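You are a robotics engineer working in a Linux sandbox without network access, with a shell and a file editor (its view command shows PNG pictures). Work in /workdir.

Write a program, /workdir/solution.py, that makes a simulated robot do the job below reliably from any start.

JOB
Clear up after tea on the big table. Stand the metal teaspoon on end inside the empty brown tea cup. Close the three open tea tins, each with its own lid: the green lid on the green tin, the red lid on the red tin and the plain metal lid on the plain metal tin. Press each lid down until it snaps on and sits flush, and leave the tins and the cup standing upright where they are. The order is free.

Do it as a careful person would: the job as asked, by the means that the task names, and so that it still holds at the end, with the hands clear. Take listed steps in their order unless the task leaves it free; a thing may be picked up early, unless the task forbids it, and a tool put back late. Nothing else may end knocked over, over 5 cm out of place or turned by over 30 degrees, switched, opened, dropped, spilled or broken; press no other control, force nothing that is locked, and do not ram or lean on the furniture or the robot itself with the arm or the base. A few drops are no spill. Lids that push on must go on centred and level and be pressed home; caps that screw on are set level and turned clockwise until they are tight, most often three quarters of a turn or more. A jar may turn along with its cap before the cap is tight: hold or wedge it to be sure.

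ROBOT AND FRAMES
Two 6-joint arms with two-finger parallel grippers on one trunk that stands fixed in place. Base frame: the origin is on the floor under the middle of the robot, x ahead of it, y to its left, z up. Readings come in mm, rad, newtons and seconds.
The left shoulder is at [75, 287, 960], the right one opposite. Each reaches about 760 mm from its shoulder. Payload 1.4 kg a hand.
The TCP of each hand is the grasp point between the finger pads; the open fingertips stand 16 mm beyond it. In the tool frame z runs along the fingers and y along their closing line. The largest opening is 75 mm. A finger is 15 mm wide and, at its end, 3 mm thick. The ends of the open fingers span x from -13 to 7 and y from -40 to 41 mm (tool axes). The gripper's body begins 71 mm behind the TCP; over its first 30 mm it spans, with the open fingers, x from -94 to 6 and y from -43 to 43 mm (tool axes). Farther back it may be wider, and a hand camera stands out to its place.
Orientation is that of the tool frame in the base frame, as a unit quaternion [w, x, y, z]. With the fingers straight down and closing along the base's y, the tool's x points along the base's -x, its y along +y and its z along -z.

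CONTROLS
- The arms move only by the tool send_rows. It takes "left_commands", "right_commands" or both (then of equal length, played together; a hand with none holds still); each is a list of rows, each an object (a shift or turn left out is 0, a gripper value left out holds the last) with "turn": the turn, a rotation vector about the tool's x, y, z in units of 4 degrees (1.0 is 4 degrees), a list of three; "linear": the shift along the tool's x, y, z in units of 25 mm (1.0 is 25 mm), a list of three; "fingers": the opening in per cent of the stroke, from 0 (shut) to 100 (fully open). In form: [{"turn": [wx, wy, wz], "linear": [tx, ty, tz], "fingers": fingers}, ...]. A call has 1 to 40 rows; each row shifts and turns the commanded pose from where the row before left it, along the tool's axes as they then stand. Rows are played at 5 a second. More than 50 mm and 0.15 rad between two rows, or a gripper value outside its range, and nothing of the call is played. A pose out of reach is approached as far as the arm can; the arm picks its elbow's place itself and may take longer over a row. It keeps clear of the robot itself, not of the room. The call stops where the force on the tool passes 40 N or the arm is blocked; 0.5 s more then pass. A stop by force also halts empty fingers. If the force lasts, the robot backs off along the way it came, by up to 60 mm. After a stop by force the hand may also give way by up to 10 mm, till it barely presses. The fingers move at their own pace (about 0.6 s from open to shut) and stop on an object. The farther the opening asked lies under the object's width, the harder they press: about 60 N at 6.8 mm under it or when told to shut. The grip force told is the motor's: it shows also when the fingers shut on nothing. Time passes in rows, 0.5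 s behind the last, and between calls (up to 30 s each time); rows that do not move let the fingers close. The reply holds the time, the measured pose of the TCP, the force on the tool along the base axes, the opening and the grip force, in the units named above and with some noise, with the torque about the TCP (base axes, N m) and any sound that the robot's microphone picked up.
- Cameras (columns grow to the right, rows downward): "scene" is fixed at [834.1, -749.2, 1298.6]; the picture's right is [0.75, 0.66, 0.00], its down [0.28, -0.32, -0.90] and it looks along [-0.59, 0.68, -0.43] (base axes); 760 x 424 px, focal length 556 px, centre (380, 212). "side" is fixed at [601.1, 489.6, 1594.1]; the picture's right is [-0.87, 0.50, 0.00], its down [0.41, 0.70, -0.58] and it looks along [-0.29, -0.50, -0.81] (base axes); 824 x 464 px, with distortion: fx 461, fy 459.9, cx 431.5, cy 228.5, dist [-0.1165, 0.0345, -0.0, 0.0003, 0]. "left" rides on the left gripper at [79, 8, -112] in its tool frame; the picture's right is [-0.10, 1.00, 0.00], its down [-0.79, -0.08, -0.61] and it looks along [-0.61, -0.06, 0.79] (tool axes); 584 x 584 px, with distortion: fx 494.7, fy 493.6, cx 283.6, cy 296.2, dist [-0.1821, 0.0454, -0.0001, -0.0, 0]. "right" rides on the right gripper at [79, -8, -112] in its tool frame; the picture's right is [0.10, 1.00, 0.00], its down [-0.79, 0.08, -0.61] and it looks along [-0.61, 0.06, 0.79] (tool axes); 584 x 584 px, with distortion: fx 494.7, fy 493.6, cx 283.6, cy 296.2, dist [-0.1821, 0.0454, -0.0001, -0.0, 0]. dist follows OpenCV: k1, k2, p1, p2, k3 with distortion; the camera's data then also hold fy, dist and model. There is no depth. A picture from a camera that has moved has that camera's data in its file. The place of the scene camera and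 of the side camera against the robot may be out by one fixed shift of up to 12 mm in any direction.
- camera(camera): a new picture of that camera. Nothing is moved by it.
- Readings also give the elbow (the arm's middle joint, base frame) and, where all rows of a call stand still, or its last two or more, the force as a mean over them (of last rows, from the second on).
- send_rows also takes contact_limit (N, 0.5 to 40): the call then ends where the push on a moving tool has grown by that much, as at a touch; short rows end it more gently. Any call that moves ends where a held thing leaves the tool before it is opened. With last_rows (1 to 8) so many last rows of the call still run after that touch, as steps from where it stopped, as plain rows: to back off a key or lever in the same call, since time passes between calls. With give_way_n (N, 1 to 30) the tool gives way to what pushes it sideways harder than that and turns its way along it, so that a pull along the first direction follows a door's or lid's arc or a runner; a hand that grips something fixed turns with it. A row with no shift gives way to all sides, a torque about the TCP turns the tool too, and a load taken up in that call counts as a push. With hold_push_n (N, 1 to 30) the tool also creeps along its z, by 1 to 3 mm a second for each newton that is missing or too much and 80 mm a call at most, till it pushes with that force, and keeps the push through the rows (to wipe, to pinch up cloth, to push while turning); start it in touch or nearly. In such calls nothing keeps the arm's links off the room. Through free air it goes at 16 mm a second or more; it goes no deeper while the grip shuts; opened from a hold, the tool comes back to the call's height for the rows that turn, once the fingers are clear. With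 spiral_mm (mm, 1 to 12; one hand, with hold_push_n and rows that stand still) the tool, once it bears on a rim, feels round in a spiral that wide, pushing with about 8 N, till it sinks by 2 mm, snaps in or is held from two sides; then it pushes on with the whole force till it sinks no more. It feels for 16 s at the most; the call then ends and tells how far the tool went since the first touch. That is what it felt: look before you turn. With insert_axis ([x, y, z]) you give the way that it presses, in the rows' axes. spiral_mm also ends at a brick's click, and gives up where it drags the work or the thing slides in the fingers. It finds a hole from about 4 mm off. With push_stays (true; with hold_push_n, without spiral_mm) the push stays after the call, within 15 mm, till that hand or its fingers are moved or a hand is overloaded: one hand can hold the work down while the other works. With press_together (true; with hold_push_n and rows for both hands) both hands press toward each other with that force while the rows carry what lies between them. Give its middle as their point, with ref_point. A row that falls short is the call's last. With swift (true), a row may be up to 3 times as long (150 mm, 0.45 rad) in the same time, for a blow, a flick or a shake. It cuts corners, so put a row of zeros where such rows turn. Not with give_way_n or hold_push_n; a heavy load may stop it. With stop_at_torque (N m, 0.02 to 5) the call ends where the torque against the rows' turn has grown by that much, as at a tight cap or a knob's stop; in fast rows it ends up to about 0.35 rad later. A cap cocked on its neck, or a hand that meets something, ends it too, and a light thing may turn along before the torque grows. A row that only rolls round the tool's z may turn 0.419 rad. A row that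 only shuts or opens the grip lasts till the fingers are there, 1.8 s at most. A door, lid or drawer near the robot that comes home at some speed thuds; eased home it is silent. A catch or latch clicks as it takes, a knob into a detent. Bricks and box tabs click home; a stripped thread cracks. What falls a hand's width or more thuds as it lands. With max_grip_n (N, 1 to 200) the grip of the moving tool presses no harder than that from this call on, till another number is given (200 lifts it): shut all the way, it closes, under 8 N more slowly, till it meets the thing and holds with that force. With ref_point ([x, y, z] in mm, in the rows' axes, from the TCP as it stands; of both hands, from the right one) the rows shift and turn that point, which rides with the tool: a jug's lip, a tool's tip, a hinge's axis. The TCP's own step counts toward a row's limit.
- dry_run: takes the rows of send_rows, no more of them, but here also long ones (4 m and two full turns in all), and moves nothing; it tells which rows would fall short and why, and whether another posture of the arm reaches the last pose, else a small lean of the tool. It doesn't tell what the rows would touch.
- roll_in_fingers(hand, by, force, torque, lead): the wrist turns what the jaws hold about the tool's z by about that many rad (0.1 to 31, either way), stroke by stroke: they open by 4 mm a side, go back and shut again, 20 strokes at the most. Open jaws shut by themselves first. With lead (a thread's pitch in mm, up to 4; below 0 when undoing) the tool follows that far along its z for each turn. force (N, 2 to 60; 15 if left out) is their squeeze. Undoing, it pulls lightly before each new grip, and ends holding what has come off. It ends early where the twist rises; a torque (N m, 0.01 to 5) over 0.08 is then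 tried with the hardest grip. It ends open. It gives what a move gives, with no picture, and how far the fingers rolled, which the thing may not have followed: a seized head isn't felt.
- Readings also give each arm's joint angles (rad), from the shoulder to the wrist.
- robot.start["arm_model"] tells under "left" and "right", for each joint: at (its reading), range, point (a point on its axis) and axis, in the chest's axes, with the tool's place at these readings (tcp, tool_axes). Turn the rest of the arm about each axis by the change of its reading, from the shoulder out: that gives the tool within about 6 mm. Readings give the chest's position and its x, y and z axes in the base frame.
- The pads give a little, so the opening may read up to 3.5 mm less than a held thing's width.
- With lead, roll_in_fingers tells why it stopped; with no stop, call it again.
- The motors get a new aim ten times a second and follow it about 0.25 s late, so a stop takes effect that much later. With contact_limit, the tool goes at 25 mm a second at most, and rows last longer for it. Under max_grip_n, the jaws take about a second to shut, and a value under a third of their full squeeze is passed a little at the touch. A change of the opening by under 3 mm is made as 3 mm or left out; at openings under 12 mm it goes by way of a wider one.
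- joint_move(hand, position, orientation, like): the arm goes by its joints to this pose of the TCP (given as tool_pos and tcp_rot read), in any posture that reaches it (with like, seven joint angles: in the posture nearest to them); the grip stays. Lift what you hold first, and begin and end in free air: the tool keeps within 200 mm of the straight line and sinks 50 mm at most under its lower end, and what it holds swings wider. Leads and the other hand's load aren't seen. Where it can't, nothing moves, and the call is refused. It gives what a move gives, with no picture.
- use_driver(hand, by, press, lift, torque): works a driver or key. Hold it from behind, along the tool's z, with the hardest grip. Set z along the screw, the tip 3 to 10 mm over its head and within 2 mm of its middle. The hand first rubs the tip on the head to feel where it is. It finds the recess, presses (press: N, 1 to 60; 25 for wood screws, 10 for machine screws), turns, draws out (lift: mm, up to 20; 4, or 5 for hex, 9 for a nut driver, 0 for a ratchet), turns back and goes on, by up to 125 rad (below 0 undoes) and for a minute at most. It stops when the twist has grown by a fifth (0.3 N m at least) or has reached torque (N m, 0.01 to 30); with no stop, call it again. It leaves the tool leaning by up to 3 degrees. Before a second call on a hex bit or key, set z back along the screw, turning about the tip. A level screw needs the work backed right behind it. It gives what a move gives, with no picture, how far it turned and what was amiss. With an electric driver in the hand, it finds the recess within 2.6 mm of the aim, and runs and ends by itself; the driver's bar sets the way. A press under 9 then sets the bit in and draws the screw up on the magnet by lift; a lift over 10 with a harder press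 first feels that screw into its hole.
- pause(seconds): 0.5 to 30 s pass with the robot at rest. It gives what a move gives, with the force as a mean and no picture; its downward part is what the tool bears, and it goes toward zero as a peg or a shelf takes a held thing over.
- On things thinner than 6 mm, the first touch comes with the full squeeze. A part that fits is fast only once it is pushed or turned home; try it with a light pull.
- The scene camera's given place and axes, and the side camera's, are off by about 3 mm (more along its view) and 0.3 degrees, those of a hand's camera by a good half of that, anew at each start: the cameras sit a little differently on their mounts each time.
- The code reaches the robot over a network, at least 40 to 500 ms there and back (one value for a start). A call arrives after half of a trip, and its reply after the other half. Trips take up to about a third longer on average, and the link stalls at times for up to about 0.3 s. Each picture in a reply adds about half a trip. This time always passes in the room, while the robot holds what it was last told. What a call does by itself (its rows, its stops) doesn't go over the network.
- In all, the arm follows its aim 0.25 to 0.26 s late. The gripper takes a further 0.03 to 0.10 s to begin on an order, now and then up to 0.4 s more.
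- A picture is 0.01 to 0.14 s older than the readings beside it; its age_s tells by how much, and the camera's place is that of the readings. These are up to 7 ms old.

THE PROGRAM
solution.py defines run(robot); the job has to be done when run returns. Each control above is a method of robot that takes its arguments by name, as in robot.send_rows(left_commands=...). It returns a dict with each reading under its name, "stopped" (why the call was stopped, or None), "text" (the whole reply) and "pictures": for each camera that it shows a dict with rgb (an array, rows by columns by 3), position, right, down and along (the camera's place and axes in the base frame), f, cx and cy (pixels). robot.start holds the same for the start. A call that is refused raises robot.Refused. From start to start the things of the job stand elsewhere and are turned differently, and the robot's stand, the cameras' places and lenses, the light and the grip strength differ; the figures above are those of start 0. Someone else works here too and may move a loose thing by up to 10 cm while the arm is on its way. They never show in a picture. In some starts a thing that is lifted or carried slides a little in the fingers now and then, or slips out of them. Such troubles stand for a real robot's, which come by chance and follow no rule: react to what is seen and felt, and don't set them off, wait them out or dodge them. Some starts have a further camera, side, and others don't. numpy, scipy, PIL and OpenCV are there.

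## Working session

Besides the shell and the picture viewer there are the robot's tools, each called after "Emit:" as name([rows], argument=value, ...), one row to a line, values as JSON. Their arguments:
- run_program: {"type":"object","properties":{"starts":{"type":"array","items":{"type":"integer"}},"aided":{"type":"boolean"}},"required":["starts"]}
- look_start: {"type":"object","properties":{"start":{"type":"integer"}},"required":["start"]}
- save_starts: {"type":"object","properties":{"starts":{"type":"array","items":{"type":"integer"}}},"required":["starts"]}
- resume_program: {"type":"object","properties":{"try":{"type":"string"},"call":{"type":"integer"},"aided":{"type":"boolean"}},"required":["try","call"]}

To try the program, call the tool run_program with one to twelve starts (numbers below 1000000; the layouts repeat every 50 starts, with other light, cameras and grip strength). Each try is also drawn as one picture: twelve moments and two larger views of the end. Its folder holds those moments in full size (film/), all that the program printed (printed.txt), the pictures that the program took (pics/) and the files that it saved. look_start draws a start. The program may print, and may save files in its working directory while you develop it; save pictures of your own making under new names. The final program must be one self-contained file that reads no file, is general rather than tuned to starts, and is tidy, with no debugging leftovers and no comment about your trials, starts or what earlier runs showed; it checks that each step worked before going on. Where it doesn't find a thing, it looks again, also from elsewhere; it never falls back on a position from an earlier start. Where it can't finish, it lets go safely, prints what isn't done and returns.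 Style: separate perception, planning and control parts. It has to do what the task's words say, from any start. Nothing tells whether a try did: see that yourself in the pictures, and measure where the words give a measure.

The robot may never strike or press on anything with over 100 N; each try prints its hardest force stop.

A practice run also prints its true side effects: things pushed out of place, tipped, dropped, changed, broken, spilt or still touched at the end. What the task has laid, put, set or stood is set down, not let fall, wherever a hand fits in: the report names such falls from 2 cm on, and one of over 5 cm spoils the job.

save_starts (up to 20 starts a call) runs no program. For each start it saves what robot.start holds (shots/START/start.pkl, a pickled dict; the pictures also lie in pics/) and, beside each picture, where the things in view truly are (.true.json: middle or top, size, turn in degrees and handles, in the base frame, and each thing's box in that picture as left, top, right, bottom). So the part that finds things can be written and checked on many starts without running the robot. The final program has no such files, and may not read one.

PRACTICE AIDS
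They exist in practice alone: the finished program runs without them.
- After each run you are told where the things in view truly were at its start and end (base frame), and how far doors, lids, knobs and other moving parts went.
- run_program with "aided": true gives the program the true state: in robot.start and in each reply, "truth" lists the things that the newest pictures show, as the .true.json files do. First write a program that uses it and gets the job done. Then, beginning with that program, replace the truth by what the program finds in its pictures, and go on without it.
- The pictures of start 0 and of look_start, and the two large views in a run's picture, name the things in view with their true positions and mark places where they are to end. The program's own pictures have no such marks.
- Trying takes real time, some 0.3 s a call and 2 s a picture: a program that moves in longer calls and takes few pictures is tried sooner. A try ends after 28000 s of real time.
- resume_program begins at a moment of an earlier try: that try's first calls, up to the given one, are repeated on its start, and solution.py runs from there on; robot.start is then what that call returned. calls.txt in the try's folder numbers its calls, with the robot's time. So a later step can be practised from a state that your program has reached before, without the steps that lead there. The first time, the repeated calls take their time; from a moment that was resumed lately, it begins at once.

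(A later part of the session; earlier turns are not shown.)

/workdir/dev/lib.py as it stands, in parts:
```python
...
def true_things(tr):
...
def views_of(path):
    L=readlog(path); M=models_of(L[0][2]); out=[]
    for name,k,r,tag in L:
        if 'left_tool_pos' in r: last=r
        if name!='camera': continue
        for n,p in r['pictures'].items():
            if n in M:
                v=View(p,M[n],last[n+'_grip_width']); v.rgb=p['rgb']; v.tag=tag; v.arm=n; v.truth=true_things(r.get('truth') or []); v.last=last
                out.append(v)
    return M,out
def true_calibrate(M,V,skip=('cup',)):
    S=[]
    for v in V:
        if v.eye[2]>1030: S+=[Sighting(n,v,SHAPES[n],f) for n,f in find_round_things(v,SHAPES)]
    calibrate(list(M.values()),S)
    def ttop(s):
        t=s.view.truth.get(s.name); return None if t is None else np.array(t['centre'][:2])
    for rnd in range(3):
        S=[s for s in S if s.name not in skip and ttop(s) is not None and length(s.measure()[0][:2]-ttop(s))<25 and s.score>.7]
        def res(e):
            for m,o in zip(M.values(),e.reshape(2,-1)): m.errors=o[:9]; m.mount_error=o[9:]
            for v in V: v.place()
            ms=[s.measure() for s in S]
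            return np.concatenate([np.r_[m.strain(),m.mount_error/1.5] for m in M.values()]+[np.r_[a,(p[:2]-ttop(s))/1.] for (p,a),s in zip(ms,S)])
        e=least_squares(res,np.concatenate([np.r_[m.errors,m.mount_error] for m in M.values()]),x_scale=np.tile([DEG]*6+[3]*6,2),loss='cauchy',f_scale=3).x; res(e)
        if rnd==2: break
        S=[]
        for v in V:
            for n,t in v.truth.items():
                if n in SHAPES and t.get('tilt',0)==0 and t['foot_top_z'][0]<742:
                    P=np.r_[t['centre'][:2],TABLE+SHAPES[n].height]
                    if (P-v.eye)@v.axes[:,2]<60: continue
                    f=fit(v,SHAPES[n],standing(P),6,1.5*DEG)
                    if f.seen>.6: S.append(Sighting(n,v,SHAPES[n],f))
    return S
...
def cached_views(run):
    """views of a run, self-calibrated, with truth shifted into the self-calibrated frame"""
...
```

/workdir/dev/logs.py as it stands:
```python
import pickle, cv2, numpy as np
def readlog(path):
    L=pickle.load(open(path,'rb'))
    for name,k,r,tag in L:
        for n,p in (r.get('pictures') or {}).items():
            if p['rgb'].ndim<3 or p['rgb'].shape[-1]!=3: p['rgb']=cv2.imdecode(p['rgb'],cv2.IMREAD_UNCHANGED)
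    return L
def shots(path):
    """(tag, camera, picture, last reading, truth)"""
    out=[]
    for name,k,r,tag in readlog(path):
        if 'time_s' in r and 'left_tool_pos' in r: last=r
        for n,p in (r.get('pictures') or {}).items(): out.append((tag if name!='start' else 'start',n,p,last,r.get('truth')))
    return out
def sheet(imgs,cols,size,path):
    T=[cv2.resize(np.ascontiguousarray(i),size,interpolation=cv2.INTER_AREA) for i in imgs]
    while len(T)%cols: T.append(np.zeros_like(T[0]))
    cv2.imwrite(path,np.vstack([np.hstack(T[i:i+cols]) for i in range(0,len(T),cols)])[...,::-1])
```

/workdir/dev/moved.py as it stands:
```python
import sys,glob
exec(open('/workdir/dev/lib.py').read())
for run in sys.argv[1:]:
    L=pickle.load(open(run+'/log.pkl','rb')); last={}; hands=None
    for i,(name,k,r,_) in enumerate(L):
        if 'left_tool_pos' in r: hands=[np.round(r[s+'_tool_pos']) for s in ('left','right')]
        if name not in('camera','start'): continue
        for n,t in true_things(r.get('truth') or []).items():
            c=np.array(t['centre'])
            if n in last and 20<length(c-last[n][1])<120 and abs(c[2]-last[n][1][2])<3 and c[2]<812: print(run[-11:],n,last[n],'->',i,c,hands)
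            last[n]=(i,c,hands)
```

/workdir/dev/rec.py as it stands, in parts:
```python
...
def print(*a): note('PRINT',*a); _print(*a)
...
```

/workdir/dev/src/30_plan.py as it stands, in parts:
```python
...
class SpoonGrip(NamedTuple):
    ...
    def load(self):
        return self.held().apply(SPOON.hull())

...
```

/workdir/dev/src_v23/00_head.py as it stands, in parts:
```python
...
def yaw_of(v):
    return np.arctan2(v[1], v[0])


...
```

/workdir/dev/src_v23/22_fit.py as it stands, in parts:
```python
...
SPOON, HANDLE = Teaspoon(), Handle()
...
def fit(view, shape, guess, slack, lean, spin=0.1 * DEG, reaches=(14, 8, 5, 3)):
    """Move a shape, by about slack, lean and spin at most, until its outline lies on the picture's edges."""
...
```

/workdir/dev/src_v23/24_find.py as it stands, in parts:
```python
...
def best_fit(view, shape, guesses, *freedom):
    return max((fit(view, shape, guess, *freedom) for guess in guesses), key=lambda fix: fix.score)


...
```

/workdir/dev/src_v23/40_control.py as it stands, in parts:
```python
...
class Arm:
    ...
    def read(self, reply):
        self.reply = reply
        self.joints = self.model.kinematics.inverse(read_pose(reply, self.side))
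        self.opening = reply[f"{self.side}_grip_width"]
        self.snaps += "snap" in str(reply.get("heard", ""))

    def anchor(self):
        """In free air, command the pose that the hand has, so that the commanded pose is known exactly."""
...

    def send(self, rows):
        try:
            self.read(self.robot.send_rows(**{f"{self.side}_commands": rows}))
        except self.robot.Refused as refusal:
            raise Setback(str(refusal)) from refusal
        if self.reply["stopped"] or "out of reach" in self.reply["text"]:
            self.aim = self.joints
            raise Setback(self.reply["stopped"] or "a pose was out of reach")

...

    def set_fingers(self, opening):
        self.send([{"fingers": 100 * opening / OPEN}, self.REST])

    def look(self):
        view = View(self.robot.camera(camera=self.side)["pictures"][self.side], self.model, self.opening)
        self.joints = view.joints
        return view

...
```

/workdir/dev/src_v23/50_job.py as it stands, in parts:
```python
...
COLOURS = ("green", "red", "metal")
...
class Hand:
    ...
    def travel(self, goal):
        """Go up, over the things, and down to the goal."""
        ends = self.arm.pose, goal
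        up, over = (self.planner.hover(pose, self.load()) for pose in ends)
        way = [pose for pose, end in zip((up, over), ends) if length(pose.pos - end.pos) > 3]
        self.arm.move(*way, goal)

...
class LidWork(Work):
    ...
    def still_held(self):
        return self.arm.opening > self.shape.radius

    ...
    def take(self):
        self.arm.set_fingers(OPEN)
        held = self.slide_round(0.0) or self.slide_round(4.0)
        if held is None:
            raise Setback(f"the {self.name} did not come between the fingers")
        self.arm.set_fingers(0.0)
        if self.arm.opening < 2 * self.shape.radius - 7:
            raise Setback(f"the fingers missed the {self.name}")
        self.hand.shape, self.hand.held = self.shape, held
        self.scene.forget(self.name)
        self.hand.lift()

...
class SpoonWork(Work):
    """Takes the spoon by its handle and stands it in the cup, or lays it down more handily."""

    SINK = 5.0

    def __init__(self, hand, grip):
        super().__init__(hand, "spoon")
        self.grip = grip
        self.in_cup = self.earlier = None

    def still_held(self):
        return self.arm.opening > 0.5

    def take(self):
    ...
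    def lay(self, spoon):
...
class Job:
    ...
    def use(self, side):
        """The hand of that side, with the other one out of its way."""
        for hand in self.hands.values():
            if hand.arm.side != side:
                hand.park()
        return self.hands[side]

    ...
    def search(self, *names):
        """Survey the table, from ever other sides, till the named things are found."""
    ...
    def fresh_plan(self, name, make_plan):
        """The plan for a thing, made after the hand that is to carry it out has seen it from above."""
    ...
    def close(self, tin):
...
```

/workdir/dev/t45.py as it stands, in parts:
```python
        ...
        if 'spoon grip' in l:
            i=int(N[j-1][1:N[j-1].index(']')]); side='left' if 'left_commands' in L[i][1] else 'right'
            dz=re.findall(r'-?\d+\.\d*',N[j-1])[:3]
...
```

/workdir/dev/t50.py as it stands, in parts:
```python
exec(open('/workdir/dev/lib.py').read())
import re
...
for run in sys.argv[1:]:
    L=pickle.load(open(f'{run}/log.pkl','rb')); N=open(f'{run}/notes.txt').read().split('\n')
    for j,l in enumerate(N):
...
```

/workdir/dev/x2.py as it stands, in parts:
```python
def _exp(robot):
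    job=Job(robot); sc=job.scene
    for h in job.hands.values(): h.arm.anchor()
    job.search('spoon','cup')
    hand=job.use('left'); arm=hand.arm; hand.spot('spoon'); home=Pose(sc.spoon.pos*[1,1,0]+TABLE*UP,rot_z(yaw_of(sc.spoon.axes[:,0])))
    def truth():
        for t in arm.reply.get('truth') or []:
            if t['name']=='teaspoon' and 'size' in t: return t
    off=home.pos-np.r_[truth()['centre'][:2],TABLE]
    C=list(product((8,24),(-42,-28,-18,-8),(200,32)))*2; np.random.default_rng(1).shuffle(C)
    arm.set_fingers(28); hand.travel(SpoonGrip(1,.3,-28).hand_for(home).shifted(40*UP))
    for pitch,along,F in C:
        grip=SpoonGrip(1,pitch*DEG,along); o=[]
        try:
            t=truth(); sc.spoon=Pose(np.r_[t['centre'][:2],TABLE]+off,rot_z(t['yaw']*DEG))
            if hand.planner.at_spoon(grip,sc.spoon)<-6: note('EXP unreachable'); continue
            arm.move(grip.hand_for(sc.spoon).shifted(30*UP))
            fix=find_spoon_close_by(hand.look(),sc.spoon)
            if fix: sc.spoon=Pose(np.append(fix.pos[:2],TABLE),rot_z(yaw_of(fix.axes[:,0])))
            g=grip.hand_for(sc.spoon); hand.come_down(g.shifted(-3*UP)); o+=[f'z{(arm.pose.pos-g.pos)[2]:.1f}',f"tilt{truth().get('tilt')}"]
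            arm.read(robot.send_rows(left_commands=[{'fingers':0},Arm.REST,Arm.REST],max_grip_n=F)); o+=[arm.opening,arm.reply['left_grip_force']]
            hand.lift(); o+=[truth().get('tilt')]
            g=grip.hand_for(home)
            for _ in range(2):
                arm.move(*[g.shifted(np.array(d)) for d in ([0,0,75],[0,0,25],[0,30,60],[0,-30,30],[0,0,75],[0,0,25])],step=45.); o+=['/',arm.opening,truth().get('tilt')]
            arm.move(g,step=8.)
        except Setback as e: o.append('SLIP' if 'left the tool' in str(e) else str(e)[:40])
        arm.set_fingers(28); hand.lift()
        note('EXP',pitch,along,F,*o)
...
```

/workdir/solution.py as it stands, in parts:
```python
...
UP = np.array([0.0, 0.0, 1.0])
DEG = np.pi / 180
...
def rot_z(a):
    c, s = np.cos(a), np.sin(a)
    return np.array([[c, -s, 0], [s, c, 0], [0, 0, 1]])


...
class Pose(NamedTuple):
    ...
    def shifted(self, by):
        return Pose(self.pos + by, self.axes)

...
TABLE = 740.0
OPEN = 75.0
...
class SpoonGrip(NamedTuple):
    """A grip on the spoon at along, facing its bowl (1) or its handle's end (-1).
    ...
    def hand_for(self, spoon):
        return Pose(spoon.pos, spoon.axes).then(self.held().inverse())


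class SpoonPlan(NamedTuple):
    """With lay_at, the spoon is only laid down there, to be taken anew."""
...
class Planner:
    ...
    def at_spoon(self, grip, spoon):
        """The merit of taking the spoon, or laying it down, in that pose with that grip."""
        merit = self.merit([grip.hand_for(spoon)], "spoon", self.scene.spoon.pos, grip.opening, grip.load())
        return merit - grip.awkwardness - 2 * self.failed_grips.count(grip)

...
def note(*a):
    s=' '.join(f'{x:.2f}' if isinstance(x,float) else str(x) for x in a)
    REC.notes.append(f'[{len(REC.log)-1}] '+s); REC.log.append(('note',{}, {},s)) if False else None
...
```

View /tmp/a.png

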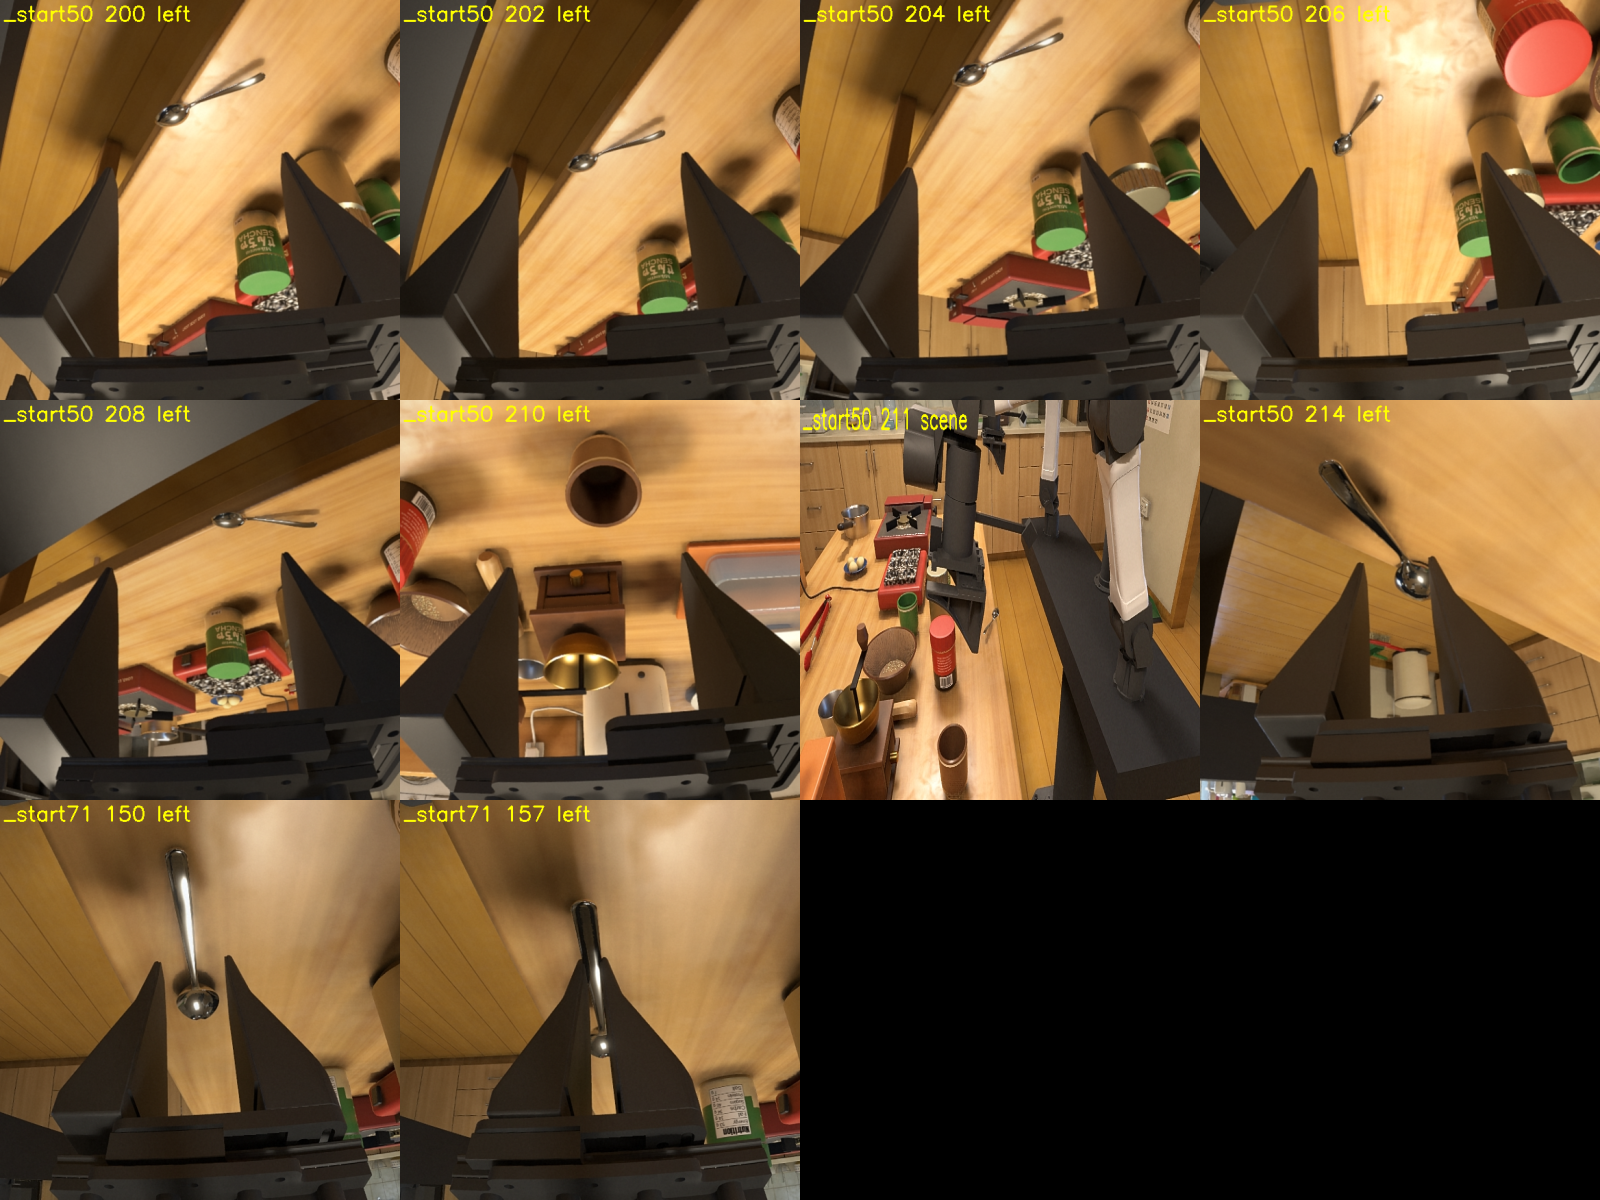

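```bash
cd /workdir && grep -l "left the tool" runs/*/notes.txt; cat > dev/t54.py <<'E'
exec(open('/workdir/dev/lib.py').read())
for f in sorted(glob.glob('/workdir/runs/0[12]*/notes.txt')):
    if 'left the tool' not in open(f).read(): continue
    L=pickle.load(open(f.replace('notes.txt','log.pkl'),'rb'))
    for i,(n,k,r,_) in enumerate(L):
        if r.get('stopped') and 'left the tool' in r['stopped']:
            side='left' if 'left_commands' in k else 'right'
            def sp(j):
                t=true_things(L[j][2].get('truth') or []).get('spoon'); return t and (np.round(t['centre']),t.get('tilt'),t['foot_top_z'][0])
            j=i-1
            while side+'_tool_pos' not in L[j][2]: j-=1
            print(f.split('/')[-2],i,r['stopped'][11:17],'of',len(k[side+'_commands']),'from',np.round(L[j][2][side+'_tool_pos']),'to',np.round(r[side+'_tool_pos']),'spoon',sp(j),'->',sp(i+2))
E
python dev/t54.py | sed 's/array//g' | cut -c1-220
```

```text
runs/014_start12/notes.txt
runs/014_start8/notes.txt
runs/015_start12/notes.txt
runs/015_start13/notes.txt
runs/016_start13/notes.txt
runs/017_start13/notes.txt
runs/022_start55/notes.txt
runs/022_start59/notes.txt
runs/023_start50/notes.txt
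runs/023_start71/notes.txt
014_start12 174 row 6  of 26 from [432. 151. 778.] to [430. 152. 902.] spoon (([433., 106., 769.]), 1, 762.0) -> (([430., 153., 747.]), 18, 736.0)
014_start12 212 row 26 of 28 from [427. 204. 778.] to [389. 276. 978.] spoon (([428., 154., 758.]), 23, 732.0) -> (([472., 206., 747.]), 18, 736.0)
014_start8 166 row 6  of 6 from [376.  95. 757.] to [378.  93. 782.] spoon (([375.,  52., 747.]), 4, 739.0) -> (([372.,  54., 747.]), 18, 736.0)
015_start12 37 row 6  of 30 from [441. 117. 779.] to [444. 120. 904.] spoon (([429., 110., 763.]), 6, 754.0) -> (([467., 115., 747.]), 13, 737.0)
015_start13 57 row 6  of 6 from [330.   4. 758.] to [329.   4. 782.] spoon (([374.,  11., 747.]), 3, 739.0) -> (([367.,  13., 746.]), 2, 738.0)
016_start13 71 row 10 of 31 from [325.   6. 780.] to [342.  23. 930.] spoon (([372.,  14., 767.]), 2, 759.0) -> (([176.,  46.,  53.]), 13, 43.0)
017_start13 105 row 6  of 6 from [349.  -0. 760.] to [348.  -0. 785.] spoon (([371.,  10., 747.]), 17, 736.0) -> (([360.,  11., 746.]), 18, 733.0)
017_start13 130 row 4  of 20 from [321.  10. 780.] to [329.   5. 822.] spoon (([369.,  22., 767.]), 13, 757.0) -> (([338.,  11., 742.]), 11, 726.0)
017_start13 154 row 6  of 6 from [347.   3. 757.] to [346.   3. 780.] spoon (([369.,  11., 747.]), 3, 738.0) -> (([358.,  13., 745.]), 7, 734.0)
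017_start13 289 row 4  of 20 from [352.   1. 781.] to [353.   4. 822.] spoon (([374.,  11., 768.]), 6, 760.0) -> (([344.,  12., 744.]), 10, 729.0)
017_start13 343 row 6  of 23 from [325.   4. 784.] to [322.   6. 812.] spoon (([373.,  11., 769.]), 1, 762.0) -> (([ 440., -199.,    7.]), 13, -3.0)
022_start55 245 row 6  of 6 from [308. -44. 763.] to [308. -45. 786.] spoon (([320., -34., 747.]), 16, 736.0) -> (([316., -27., 747.]), 18, 736.0)
022_start59 313 row 3  of 3 from [349.  30. 780.] to [348.  30. 798.] spoon (([356.,  34., 769.]), 28, 756.0) -> (([343.,  49., 747.]), 18, 736.0)
023_start50 174 row 6  of 23 from [428. -66. 844.] to [386. -27. 963.] spoon (([439., -43., 809.]), 34, 763.0) -> (([ 349., -104.,  748.]), 176, 736.0)
023_start71 159 row 8  of 23 from [367. -56. 835.] to [354. -36. 964.] spoon (([380., -37., 807.]), 35, 761.0) -> (([476., -67.,   7.]), 13, -3.0)
```

```bash
cd /workdir && python - <<'E'
p='dev/src/40_control.py'; s=open(p).read()
s=s.replace('''    def send(self, rows):
        try:
            self.read(self.robot.send_rows(**{f"{self.side}_commands": rows}))''','''    def send(self, rows, **options):
        try:
            self.read(self.robot.send_rows(**{f"{self.side}_commands": rows}, **options))''')
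s=s.replace('''    def set_fingers(self, opening):
        self.send([{"fingers": 100 * opening / OPEN}, self.REST])''','''    def set_fingers(self, opening, force=200.0):
        self.send([{"fingers": 100 * opening / OPEN}, self.REST], max_grip_n=force)''')
open(p,'w').write(s)
p='dev/src/50_job.py'; s=open(p).read()
s=s.replace('''        self.arm.set_fingers(0.0)
        if not self.still_held():''','''        self.arm.set_fingers(0.0, self.SQUEEZE)
        if not self.still_held():''')
s=s.replace("    SINK = 5.0\n","    SINK = 5.0\n    SQUEEZE = 12.0\n")
open(p,'w').write(s)
E
cat > dev/x7.py <<'E'

def _exp(robot):
    job=Job(robot); sc=job.scene
    for h in job.hands.values(): h.arm.anchor()
    job.search('spoon',*sc.shapes)
    for c in COLOURS:
        with suppress(Setback): job.close(c+' tin')
    home=Pose(np.array([sc.places['red tin'][0]-125,90,TABLE]),rot_z(-90*DEG))
    def tr(h):
        t=[t for t in h.arm.robot.log[-1][2].get('truth',[]) if t['name']=='teaspoon']
        return t and (t[0]['centre'],t[0].get('tilt'),t[0].get('yaw'))
    for k in range(24):
        F=(6.,12.,200.)[k%3] if k>=12 else (6.,12.)[k%2]; SpoonWork.SQUEEZE=F; o=[]; hand=job.hands['left']
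        try:
            job.search('spoon')
            def mk():
                return max((SpoonPlan(min(p.at_spoon(g,sc.spoon),p.at_spoon(g,home)),p.model.side,g,home) for p in job.planners for g in (SpoonGrip(f,pt*DEG,-28.) for f in (1,-1) for pt in (0,16,24))),key=lambda p:p.merit)
            plan=job.fresh_plan('spoon',mk); hand=job.use(plan.side); o+=[plan.side,tr(hand)]
            with SpoonWork(hand,plan.grip) as w:
                w.take(); o+=[hand.arm.opening,hand.arm.reply[plan.side+'_grip_force'],tr(hand)]
                hand.travel(plan.grip.hand_for(home).shifted(150*UP)); hand.look(); o+=[hand.arm.opening,tr(hand)]
                w.lay(home)
        except Setback as e: o+=[str(e)[:60],tr(hand)]
        note('EXP',F,*o)
_run=_exp
E
bash dev/build.sh && cat dev/x7.py >> solution.py
```

```text
1712 solution.py
```

Emit:
run_program(starts=[13,71,12], aided=true)

```text
start 13: the program ran to its end; ended at 1243 s after 747 calls; force stops 0; side effects: none; picture: runs/024_start13/film.png
truly, at the start (base frame, mm): tea caddy middle [558.0, -209.0, 794.0], turned -165.0 degrees; tea caddy middle [533.0, 86.0, 794.0], turned 125.0 degrees; tea tin middle [539.0, -72.0, 805.0], turned 98.0 degrees; teaspoon middle [377.0, 14.0, 747.0], turned -5.0 degrees; brown tea cup middle [487.0, 245.0, 779.0], turned -20.0 degrees; tea caddy lid middle [400.0, 140.0, 754.0], turned 90.0 degrees; tea tin lid middle [390.0, -120.0, 754.0], turned 90.0 degrees; tea caddy lid middle [400.0, -240.0, 754.0], turned 90.0 degrees
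truly, at the end (base frame, mm): tea caddy middle [555.0, -208.0, 794.0], turned -168.0 degrees; tea caddy middle [526.0, 89.0, 794.0], turned 116.0 degrees; tea tin middle [537.0, -73.0, 805.0], turned 97.0 degrees; teaspoon middle [433.0, 177.0, 745.0], turned -107.0 degrees; brown tea cup middle [487.0, 245.0, 779.0], turned -20.0 degrees; tea caddy lid middle [526.0, 89.0, 839.0], turned 101.0 degrees; coffee mill crank middle [690.0, 253.0, 907.0], turned to -0.0 degrees (shut 0.0, open 360.0); tea tin lid middle [537.0, -73.0, 861.0], turned 86.0 degrees; pestle middle [680.0, 196.0, 753.0], turned 91.0 degrees; sesame mortar middle [680.0, 90.0, 772.0], turned 90.0 degrees; coffee mill drawer middle [680.0, 310.0, 765.0], slid to -0.0 (shut 0.0, open 70.0); coffee mill middle [690.0, 310.0, 808.0], turned -90.0 degrees; green tea cup middle [650.0, -60.0, 779.0], turned 90.0 degrees; tea caddy lid middle [555.0, -208.0, 839.0], turned 90.0 degrees; coffee bean cup middle [800.0, 210.0, 770.0], turned 90.0 degrees; takoyaki griddle switch middle [611.0, -340.0, 770.0], turned to -0.0 degrees (shut 0.0, open 20.0)
truly, parts that move: coffee mill crank turns from 0 (shut) to 360 (open) degrees: -0 at the start, -0 to -0 on the way, -0 at the end; coffee mill drawer slides from 0 (shut) to 70 (open) mm: -0 at the start, -0 to -0 on the way, -0 at the end; pickle press screw turns from 0 (shut) to 2160 (open) degrees: 0 at the start, 0 to 0 on the way, 0 at the end; pickle press spindle slides from 0 (shut) to 121 (open) mm: 0 at the start, 0 to 0 on the way, 0 at the end; pickle press plate slides from 0 (shut) to 25 (open) mm: -0 at the start, -0 to -0 on the way, -0 at the end; kitchen timer start key slides from 0 (shut) to 3 (open) mm: -0 at the start, -0 to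 -0 on the way, -0 at the end; takoyaki griddle switch turns from 0 (shut) to 20 (open) degrees: -0 at the start, -0 to -0 on the way, -0 at the end; kitchen timer seconds key slides from 0 (shut) to 3 (open) mm: -0 at the start, -0 to -0 on the way, -0 at the end

start 71: the program ran to its end; ended at 264 s after 138 calls; force stops 0; side effects: none; picture: runs/024_start71/film.png
truly, at the start (base frame, mm): tea caddy middle [518.0, -296.0, 794.0], turned -28.0 degrees; tea caddy middle [498.0, 92.0, 794.0], turned -108.0 degrees; tea tin middle [535.0, -48.0, 805.0], turned 35.0 degrees; teaspoon middle [374.0, -2.0, 747.0], turned -126.0 degrees; brown tea cup middle [471.0, 264.0, 779.0], turned 68.0 degrees; tea caddy lid middle [400.0, 140.0, 754.0], turned 90.0 degrees; tea tin lid middle [390.0, -120.0, 754.0], turned 90.0 degrees; tea caddy lid middle [400.0, -240.0, 754.0], turned 90.0 degrees
truly, at the end (base frame, mm): tea caddy middle [516.0, -295.0, 794.0], turned -32.0 degrees; tea caddy middle [493.0, 95.0, 794.0], turned -116.0 degrees; tea tin middle [535.0, -48.0, 805.0], turned 35.0 degrees; teaspoon middle [438.0, -60.0, 747.0], turned -130.0 degrees; brown tea cup middle [471.0, 264.0, 779.0], turned 68.0 degrees; tea caddy lid middle [493.0, 95.0, 839.0], turned 105.0 degrees; tea tin lid middle [535.0, -48.0, 861.0], turned 87.0 degrees; tea caddy lid middle [516.0, -295.0, 839.0], turned 91.0 degrees; green tea cup middle [650.0, -60.0, 779.0], turned 90.0 degrees; sesame mortar middle [680.0, 90.0, 772.0], turned 90.0 degrees; coffee mill crank middle [690.0, 253.0, 907.0], turned to -0.0 degrees (shut 0.0, open 360.0); pestle middle [680.0, 196.0, 753.0], turned 91.0 degrees; takoyaki griddle switch middle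 [611.0, -340.0, 770.0], turned to -0.0 degrees (shut 0.0, open 20.0)
truly, parts that move: coffee mill crank turns from 0 (shut) to 360 (open) degrees: -0 at the start, -0 to -0 on the way, -0 at the end; coffee mill drawer slides from 0 (shut) to 70 (open) mm: -0 at the start, -0 to -0 on the way, -0 at the end; pickle press screw turns from 0 (shut) to 2160 (open) degrees: 0 at the start, 0 to 0 on the way, 0 at the end; pickle press plate slides from 0 (shut) to 25 (open) mm: -0 at the start, -0 to -0 on the way, -0 at the end; takoyaki griddle switch turns from 0 (shut) to 20 (open) degrees: -0 at the start, -0 to -0 on the way, -0 at the end; portable gas stove cartridge lever slides from 0 (shut) to 30 (open) mm: 0 at the start, 0 to 0 on the way, 0 at the end; pickle press spindle slides from 0 (shut) to 121 (open) mm: 0 at the start, 0 to 0 on the way, 0 at the end; kitchen timer start key slides from 0 (shut) to 3 (open) mm: -0 at the start, -0 to -0 on the way, -0 at the end

start 12: the program ran to its end; ended at 1479 s after 757 calls; force stops 3, the hardest at 40 N; side effects: none; picture: runs/024_start12/film.png
truly, at the start (base frame, mm): tea caddy middle [579.0, -144.0, 794.0], turned -143.0 degrees; tea caddy middle [571.0, 159.0, 794.0], turned -34.0 degrees; tea tin middle [535.0, -22.0, 805.0], turned 165.0 degrees; teaspoon middle [430.0, 108.0, 747.0], turned -166.0 degrees; brown tea cup middle [447.0, 285.0, 779.0], turned -96.0 degrees; tea caddy lid middle [450.0, 190.0, 754.0], turned 90.0 degrees; tea tin lid middle [440.0, -70.0, 754.0], turned 90.0 degrees; tea caddy lid middle [450.0, -190.0, 754.0], turned 90.0 degrees
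truly, at the end (base frame, mm): tea caddy middle [570.0, -145.0, 794.0], turned -134.0 degrees; tea caddy middle [569.0, 158.0, 794.0], turned -31.0 degrees; tea tin middle [537.0, -25.0, 805.0], turned 165.0 degrees; teaspoon middle [450.0, 87.0, 747.0], turned -64.0 degrees; brown tea cup middle [447.0, 285.0, 779.0], turned -96.0 degrees; tea caddy lid middle [569.0, 158.0, 839.0], turned 46.0 degrees; tea tin lid middle [537.0, -25.0, 861.0], turned 87.0 degrees; green tea cup middle [700.0, -10.0, 779.0], turned 90.0 degrees; sesame mortar middle [730.0, 140.0, 772.0], turned 90.0 degrees; tea caddy lid middle [570.0, -145.0, 839.0], turned 91.0 degrees; pestle middle [730.0, 246.0, 753.0], turned 91.0 degrees; coffee mill crank middle [740.0, 303.0, 907.0], turned to -0.0 degrees (shut 0.0, open 360.0); coffee mill drawer middle [730.0, 360.0, 765.0], slid to -0.0 (shut 0.0, open 70.0); coffee mill middle [740.0, 360.0, 808.0], turned -90.0 degrees; coffee bean cup middle [850.0, 260.0, 770.0], turned 90.0 degrees
truly, parts that move: coffee mill crank turns from 0 (shut) to 360 (open) degrees: -0 at the start, -0 to -0 on the way, -0 at the end; coffee mill drawer slides from 0 (shut) to 70 (open) mm: -0 at the start, -0 to -0 on the way, -0 at the end; pickle press screw turns from 0 (shut) to 2160 (open) degrees: 0 at the start, 0 to 0 on the way, 0 at the end; pickle press spindle slides from 0 (shut) to 121 (open) mm: 0 at the start, 0 to 0 on the way, 0 at the end; takoyaki griddle switch turns from 0 (shut) to 20 (open) degrees: -0 at the start, -0 to -0 on the way, -0 at the end; portable gas stove cartridge lever slides from 0 (shut) to 30 (open) mm: 0 at the start, 0 to 0 on the way, 0 at the end; toaster browning dial turns from 0 (shut) to 250 (open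) degrees: 100 at the start, 100 to 100 on the way, 100 at the end; portable gas stove gas pointer turns from 0 (shut) to 60 (open) degrees: -0 at the start, -0 to -0 on the way, -0 at the end
```

```bash
cd /workdir && for r in runs/024_start13 runs/024_start12; do echo $r; grep "EXP" $r/notes.txt | sed 's/\.0\b//g; s/, /,/g; s/stopped in //; s/(left hand): //; s/; the comman.\{0,12\} / /' | cut -c1-190; done; grep "EXP" runs/024_start71/notes.txt | head -2 | cut -c1-200
```

```text
runs/024_start13
[143] EXP 6.00 left ([377,14,747],0,-5) 6.80 22.80 ([377,13,766],1,-5) row 4 the held thing left the tool;  ([368,13,746],6,-5)
[182] EXP 12.00 left ([368,13,746],6,-5) 6.80 38.10 ([368,18,767],1,-5) 6.80 ([403,93,891],1,-91)
[201] EXP 6.00 right ([404,93,747],0,-91) 7.20 8.80 ([402,91,762],1,-92) row 8 (right hand): the held thing left the tool; ([373,157,748],176,-124)
[246] EXP 12.00 left ([373,157,748],176,-124) 7.60 33.70 ([375,155,766],177,-129) 7.60 ([402,82,892],176,-91)
[269] EXP 6.00 left ([400,83,748],176,-91) 7.20 45.70 ([399,86,759],168,-91) 7.20 ([403,83,887],168,-91)
[297] EXP 12.00 left ([405,84,748],176,-91) 8.00 27.80 ([404,86,764],176,-94) 8.00 ([404,80,893],175,-91)
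[322] EXP 6.00 left ([403,81,748],176,-90) 7.60 38.30 ([400,82,766],176,-90) 7.60 ([403,81,892],176,-90)
[347] EXP 12.00 left ([402,81,748],176,-91) 7.60 34.70 ([402,81,767],176,-90) 7.60 ([402,80,892],176,-91)
[371] EXP 6.00 left ([403,80,748],176,-91) 7.60 35.40 ([405,82,765],176,-93) 7.60 ([402,80,887],173,-91)
[395] EXP 12.00 left ([404,79,748],176,-91) 7.20 36.10 ([402,81,766],176,-90) 7.20 ([401,82,892],176,-91)
[424] EXP 6.00 left ([405,83,748],176,-90) 7.60 35.30 ([405,84,766],176,-91) 7.60 ([404,81,893],176,-90)
[450] EXP 12.00 left ([403,83,748],176,-91) 8.40 10.40 ([401,85,765],176,-91) 8.40 ([402,79,893],177,-91)
[470] EXP 6.00 left ([403,79,748],176,-91) 7.60 37.60 ([401,81,764],176,-91) row 7 the held thing left the tool;  ([398,104,748],176,-92)
[514] EXP 12.00 right ([398,104,748],176,-92) 6.80 28.10 ([399,102,764],177,-97) 6.80 ([401,87,898],176,-91)
[537] EXP 200.00 right ([406,88,748],176,-91) 6.80 57.00 ([403,86,766],177,-92) 6.80 ([404,83,895],176,-91)
[559] EXP 6.00 right ([408,88,748],176,-91) 8.00 5.80 ([406,87,763],175,-92) 8.00 ([405,96,877],137,-90)
[579] EXP 12.00 right ([408,90,748],176,-91) 6.80 42.20 ([406,88,765],177,-92) 6.80 ([406,84,897],176,-91)
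[601] EXP 200.00 right ([409,89,748],176,-90) 6.80 57.00 ([406,87,764],177,-93) 6.80 ([403,87,894],174,-91)
[622] EXP 6.00 right ([408,90,748],176,-91) 7.20 7.80 ([404,88,765],177,-90) 7.20 ([404,88,895],175,-90)
[644] EXP 12.00 right ([408,93,748],176,-90) 6.80 35.80 ([408,93,764],177,-92) 6.80 ([403,86,900],176,-90)
[667] EXP 200.00 right ([408,89,748],176,-90) 6.80 57.50 ([408,91,764],176,-92) 6.80 ([403,83,896],175,-91)
[691] EXP 6.00 right ([408,89,748],176,-91) 7.20 9.30 ([406,88,767],177,-92) 7.20 ([406,92,896],171,-91)
[709] EXP 12.00 right ([408,94,748],176,-91) 7.20 14.70 ([406,92,764],177,-92) row 7 (right hand): the held thing left the tool; ([410,141,748],176,-97)
[747] EXP 200.00 left ([410,141,748],176,-97) 7.60 57.20 ([412,140,767],176,-100) row 6 the held thing left the tool;  ([433,177,745],155,-107)
runs/024_start12
[150] EXP 6.00 right ([430,108,747],0,-166) row 4 (right hand): the held thing left the tool; ([430,109,747],18,-162)
[191] EXP 12.00 right ([430,109,747],18,-162) 7.40 12.20 ([434,112,780],18,-160) 7.40 ([437,66,891],19,-86) row 12 (right hand): the held thing left the tool ([471,49,747],13,-83)
[237] EXP 6.00 left ([471,49,747],13,-83) 0.00 41.70 ([471,49,747],13,-83) 0.00 ([471,49,747],13,-83)
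[266] EXP 12.00 left ([476,48,747],0,-94) 7.80 8.00 ([478,49,765],1,-95) 7.80 ([448,90,889],2,-91)
[289] EXP 6.00 left ([444,91,747],0,-91) 7.40 8.70 ([443,91,763],0,-90) 7.40 ([447,88,888],1,-89)
[313] EXP 12.00 left ([447,86,747],2,-90) 7.40 14.50 ([444,87,765],1,-89) 7.40 ([447,85,888],0,-90)
[339] EXP 6.00 left ([445,84,747],5,-90) 0.40 0.00 ([444,85,747],0,-88) 0.40 ([444,85,747],0,-88) row 2 the force on the tool passed i ([435,84,747],18,-81)
[382] EXP 12.00 left ([435,84,747],18,-81) 7.00 22.10 ([432,84,767],18,-80) 7.00 ([446,85,893],19,-87)
[403] EXP 6.00 left ([446,87,747],18,-87) 7.00 8.70 ([447,88,770],18,-86) 7.00 ([447,88,891],18,-87)
[426] EXP 12.00 left ([445,88,747],18,-87) 6.70 40.20 ([441,88,769],20,-87) 6.70 ([445,85,894],20,-87)
[458] EXP 6.00 left ([450,86,747],13,-87) 1.90 18.90 ([446,85,765],90,-95) 1.90 ([442,89,878],89,-100) row 1 the force on the tool passed i ([435,87,747],13,-108)
[479] EXP 12.00 left ([435,87,747],13,-108) 7.00 40.40 ([432,89,768],2,-108) 7.00 ([445,89,891],2,-89)
[502] EXP 6.00 left ([447,87,747],0,-90) 6.30 30.80 ([446,89,761],1,-90) 6.30 ([443,90,882],2,-90)
[522] EXP 12.00 left ([443,91,747],0,-90) 7.00 28.60 ([440,91,768],4,-90) 7.00 ([444,90,890],5,-90)
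[543] EXP 200.00 left ([444,90,747],5,-90) 7.00 54.00 ([442,91,768],4,-90) 7.00 ([446,90,889],7,-89)
[566] EXP 6.00 left ([451,87,747],5,-90) 7.00 37.30 ([448,88,768],5,-89) 7.00 ([444,91,894],5,-89)
[583] EXP 12.00 left ([444,91,747],5,-89) 7.00 42.00 ([443,91,767],5,-89) row 6 the held thing left the tool;  ([440,102,747],0,-89)
[625] EXP 200.00 left ([440,102,747],0,-89) 6.70 53.70 ([438,103,768],0,-89) 6.70 ([444,92,889],3,-89)
[658] EXP 6.00 left ([446,91,747],0,-90) 0.00 0.00 ([444,91,747],5,-89) 0.00 ([444,91,747],5,-89) row 1 the force on the tool passed i ([445,91,747],0,-89)
[677] EXP 12.00 left ([445,91,747],0,-89) 7.00 14.20 ([445,91,767],4,-88) 7.00 ([446,91,889],4,-89)
[698] EXP 200.00 left ([445,91,747],5,-89) 6.70 53.80 ([442,91,769],4,-89) 6.70 ([444,88,890],4,-89)
[717] EXP 6.00 left ([442,88,747],18,-88) 6.70 35.60 ([438,87,764],23,-87) 2.20 ([447,86,887],92,-80)
[737] EXP 12.00 left ([452,86,747],18,-67) 6.70 39.50 ([451,86,767],18,-66) 6.70 ([447,89,891],18,-87)
[757] EXP 200.00 left ([446,88,747],18,-87) 6.70 54.20 ([444,88,768],18,-86) 6.30 ([447,87,891],24,-87)
[133] EXP 6.00 right ([374.0, -2.0, 747.0], 0, -126.0) the spoon is not where it was ([438.0, -60.0, 747.0], 13, -130.0)
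[138] EXP 12.00 no way to get at the spoon ([438.0, -60.0, 747.0], 13, -130.0)
```

```bash
cd /workdir && cp dev/src_v23/40_control.py dev/src_v23/50_job.py dev/src/ && cat > dev/t55.py <<'E'
exec(open('/workdir/dev/lib.py').read())
def flipped_views():
    out=[]
    for run in ('024_start13','023_start50'):
        for v in cached_views(run):
            t=v.truth.get('spoon')
            if t and t.get('tilt',0)>165 and t['centre'][2]<750: v.sp=Pose(np.r_[t['centre'][:2],TABLE]+v.shift,rot_z(t['yaw']*DEG)); out.append(v)
    return out
class Sp(Teaspoon):
    def __init__(s,e,n,b): s.e,s.n,s.BOWL_HEIGHT=e,n,b
    def spine(s,x): return np.stack([x,0*x,np.interp(x,(s.END,s.NECK),(s.e,s.n))],axis=-1)
if __name__=='__main__':
    V=flipped_views(); print(len(V))
    V=[v for v in V if fit(v,SPOON,v.sp,(3,3,1),.5*DEG,1*DEG,(3,)).seen>.9]; print(len(V),sum(v.eye[2]<1000 for v in V))
    for e,n,b in ((2,13,11.5),(10,2,2),(14,2,2),(18,2,2),(22,2,2),(18,2,5),(18,5,5),(18,2,8),(14,2,5),(22,2,5)):
        S=Sp(e,n,b); F=[best_fit(v,S,[Pose(v.sp.pos+v.sp.axes@[x,y,0],v.sp.axes) for x in (-4,4) for y in (-4,4)],(5,5,1),.5*DEG,2*DEG) for v in V]
        hi=np.array([v.eye[2]>1000 for v in V]); sc=np.array([f.score for f in F]); E=np.array([np.r_[(f.pos-v.sp.pos)@v.sp.axes,yaw_of(f.axes[:,0]@v.sp.axes)/DEG] for f,v in zip(F,V)])
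        print(e,n,b,'hi %.2f lo %.2f'%(sc[hi].mean(),sc[~hi].mean()),E[hi].mean(0),E[hi].std(0),E[~hi].mean(0),E[~hi].std(0))
E
python dev/t55.py
```

```text
138
70 2
2 13 11.5 hi 0.67 lo 0.60 [-1.41 -4.34 -0.17 -0.62] [2.49 1.86 0.13 1.9 ] [-8.46  0.27 -0.23  0.79] [1.2  0.1  0.08 1.11]
10 2 2 hi 0.69 lo 0.63 [ 1.6   1.58 -0.   -2.04] [2.74 1.37 0.12 1.33] [ 0.72 -0.21  0.15  0.28] [2.98 0.02 0.12 0.64]
14 2 2 hi 0.72 lo 0.68 [ 1.59  1.25 -0.01 -1.67] [2.78 1.67 0.12 0.71] [ 2.63 -0.13  0.02  0.25] [1.01 0.12 0.   0.62]
18 2 2 hi 0.73 lo 0.69 [ 1.51  0.56  0.02 -0.92] [2.78 1.35 0.14 0.33] [ 2.61 -0.06  0.06  0.19] [1.01 0.2  0.01 0.5 ]
22 2 2 hi 0.74 lo 0.67 [ 1.53 -0.13 -0.03 -0.05] [2.68 1.2  0.12 0.48] [ 2.63  0.02 -0.02  0.06] [0.98 0.25 0.04 0.39]
18 2 5 hi 0.73 lo 0.70 [ 0.77  0.23 -0.05 -1.75] [2.01 1.18 0.15 0.43] [-0.   -0.01 -0.28  0.35] [1.11 0.19 0.04 0.58]
18 5 5 hi 0.71 lo 0.66 [ 0.63 -0.43 -0.05 -1.58] [1.98 1.09 0.13 0.35] [ 0.04  0.07 -0.34  0.32] [1.13 0.24 0.05 0.56]
18 2 8 hi 0.69 lo 0.68 [ 0.04  0.05 -0.16 -2.48] [1.98 1.16 0.15 0.79] [-4.71 -0.02  0.09  0.41] [0.2  0.06 0.24 0.65]
14 2 5 hi 0.73 lo 0.69 [ 0.97  0.9  -0.06 -2.54] [1.82 1.48 0.16 0.77] [ 0.07 -0.08 -0.32  0.45] [1.12 0.1  0.09 0.75]
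22 2 5 hi 0.72 lo 0.70 [ 0.72 -0.42 -0.1  -0.89] [1.98 1.09 0.13 0.38] [ 0.01  0.06 -0.35  0.23] [1.07 0.25 0.01 0.48]
```

```bash
cd /workdir && python dev/moved.py runs/013* runs/014* runs/019* runs/023* 2>&1 | sed 's/array//g; s/\. / /g; s/  */ /g' | cut -c1-170
```

```text
013_start11 spoon (201, ([468., -30., 747.]), [([265., 440., 997.]), ([374., -66., 995.])]) -> 204 [536 -33 747.] [([265., 440., 997.]), ([483., -14., 803.])]
/013_start6 spoon (137, ([353., 4., 747.]), [([277., 63., 985.]), ([ 258., -450., 996.])]) -> 140 [406 -72 747.] [([339., 42., 785.]), ([ 258., -450., 997.])]
/013_start7 spoon (129, ([387., 96., 747.]), [([267., 443., 997.]), ([312., 31., 992.])]) -> 132 [444 11 747.] [([267., 443., 997.]), ([407., 118., 798.])]
014_start16 spoon (151, ([434., -32., 747.]), [([356., 29., 988.]), ([ 260., -450., 999.])]) -> 154 [ 478 -104 747.] [([433., -3., 790.]), ([ 260., -450., 999.])]
019_start13 spoon (156, ([377., 14., 747.]), [([430., 244., 989.]), ([ 258., -443., 997.])]) -> 159 [423 -49 747.] [([325., 6., 787.]), ([ 258., -444., 997.])]
019_start21 spoon (161, ([375., -2., 747.]), [([414., 262., 987.]), ([ 258., -447., 996.])]) -> 164 [438 74 747.] [([372., 33., 787.]), ([ 258., -447., 996.])]
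019_start29 spoon (149, ([439., -18., 747.]), [([ 241., 440., 1000.]), ([351., -62., 989.])]) -> 152 [464 -85 747.] [([ 242., 440., 1000.]), ([438., -4., 794.])]
023_start64 spoon (128, ([378., 72., 747.]), [([471., 347., 999.]), ([ 257., -452., 997.])]) -> 131 [408 -11 747.] [([346., 66., 782.]), ([ 258., -452., 997.])]
023_start79 spoon (134, ([439., -18., 747.]), [([ 248., 444., 1000.]), ([349., -60., 994.])]) -> 137 [410 51 747.] [([ 248., 444., 1000.]), ([436., -7., 800.])]
```

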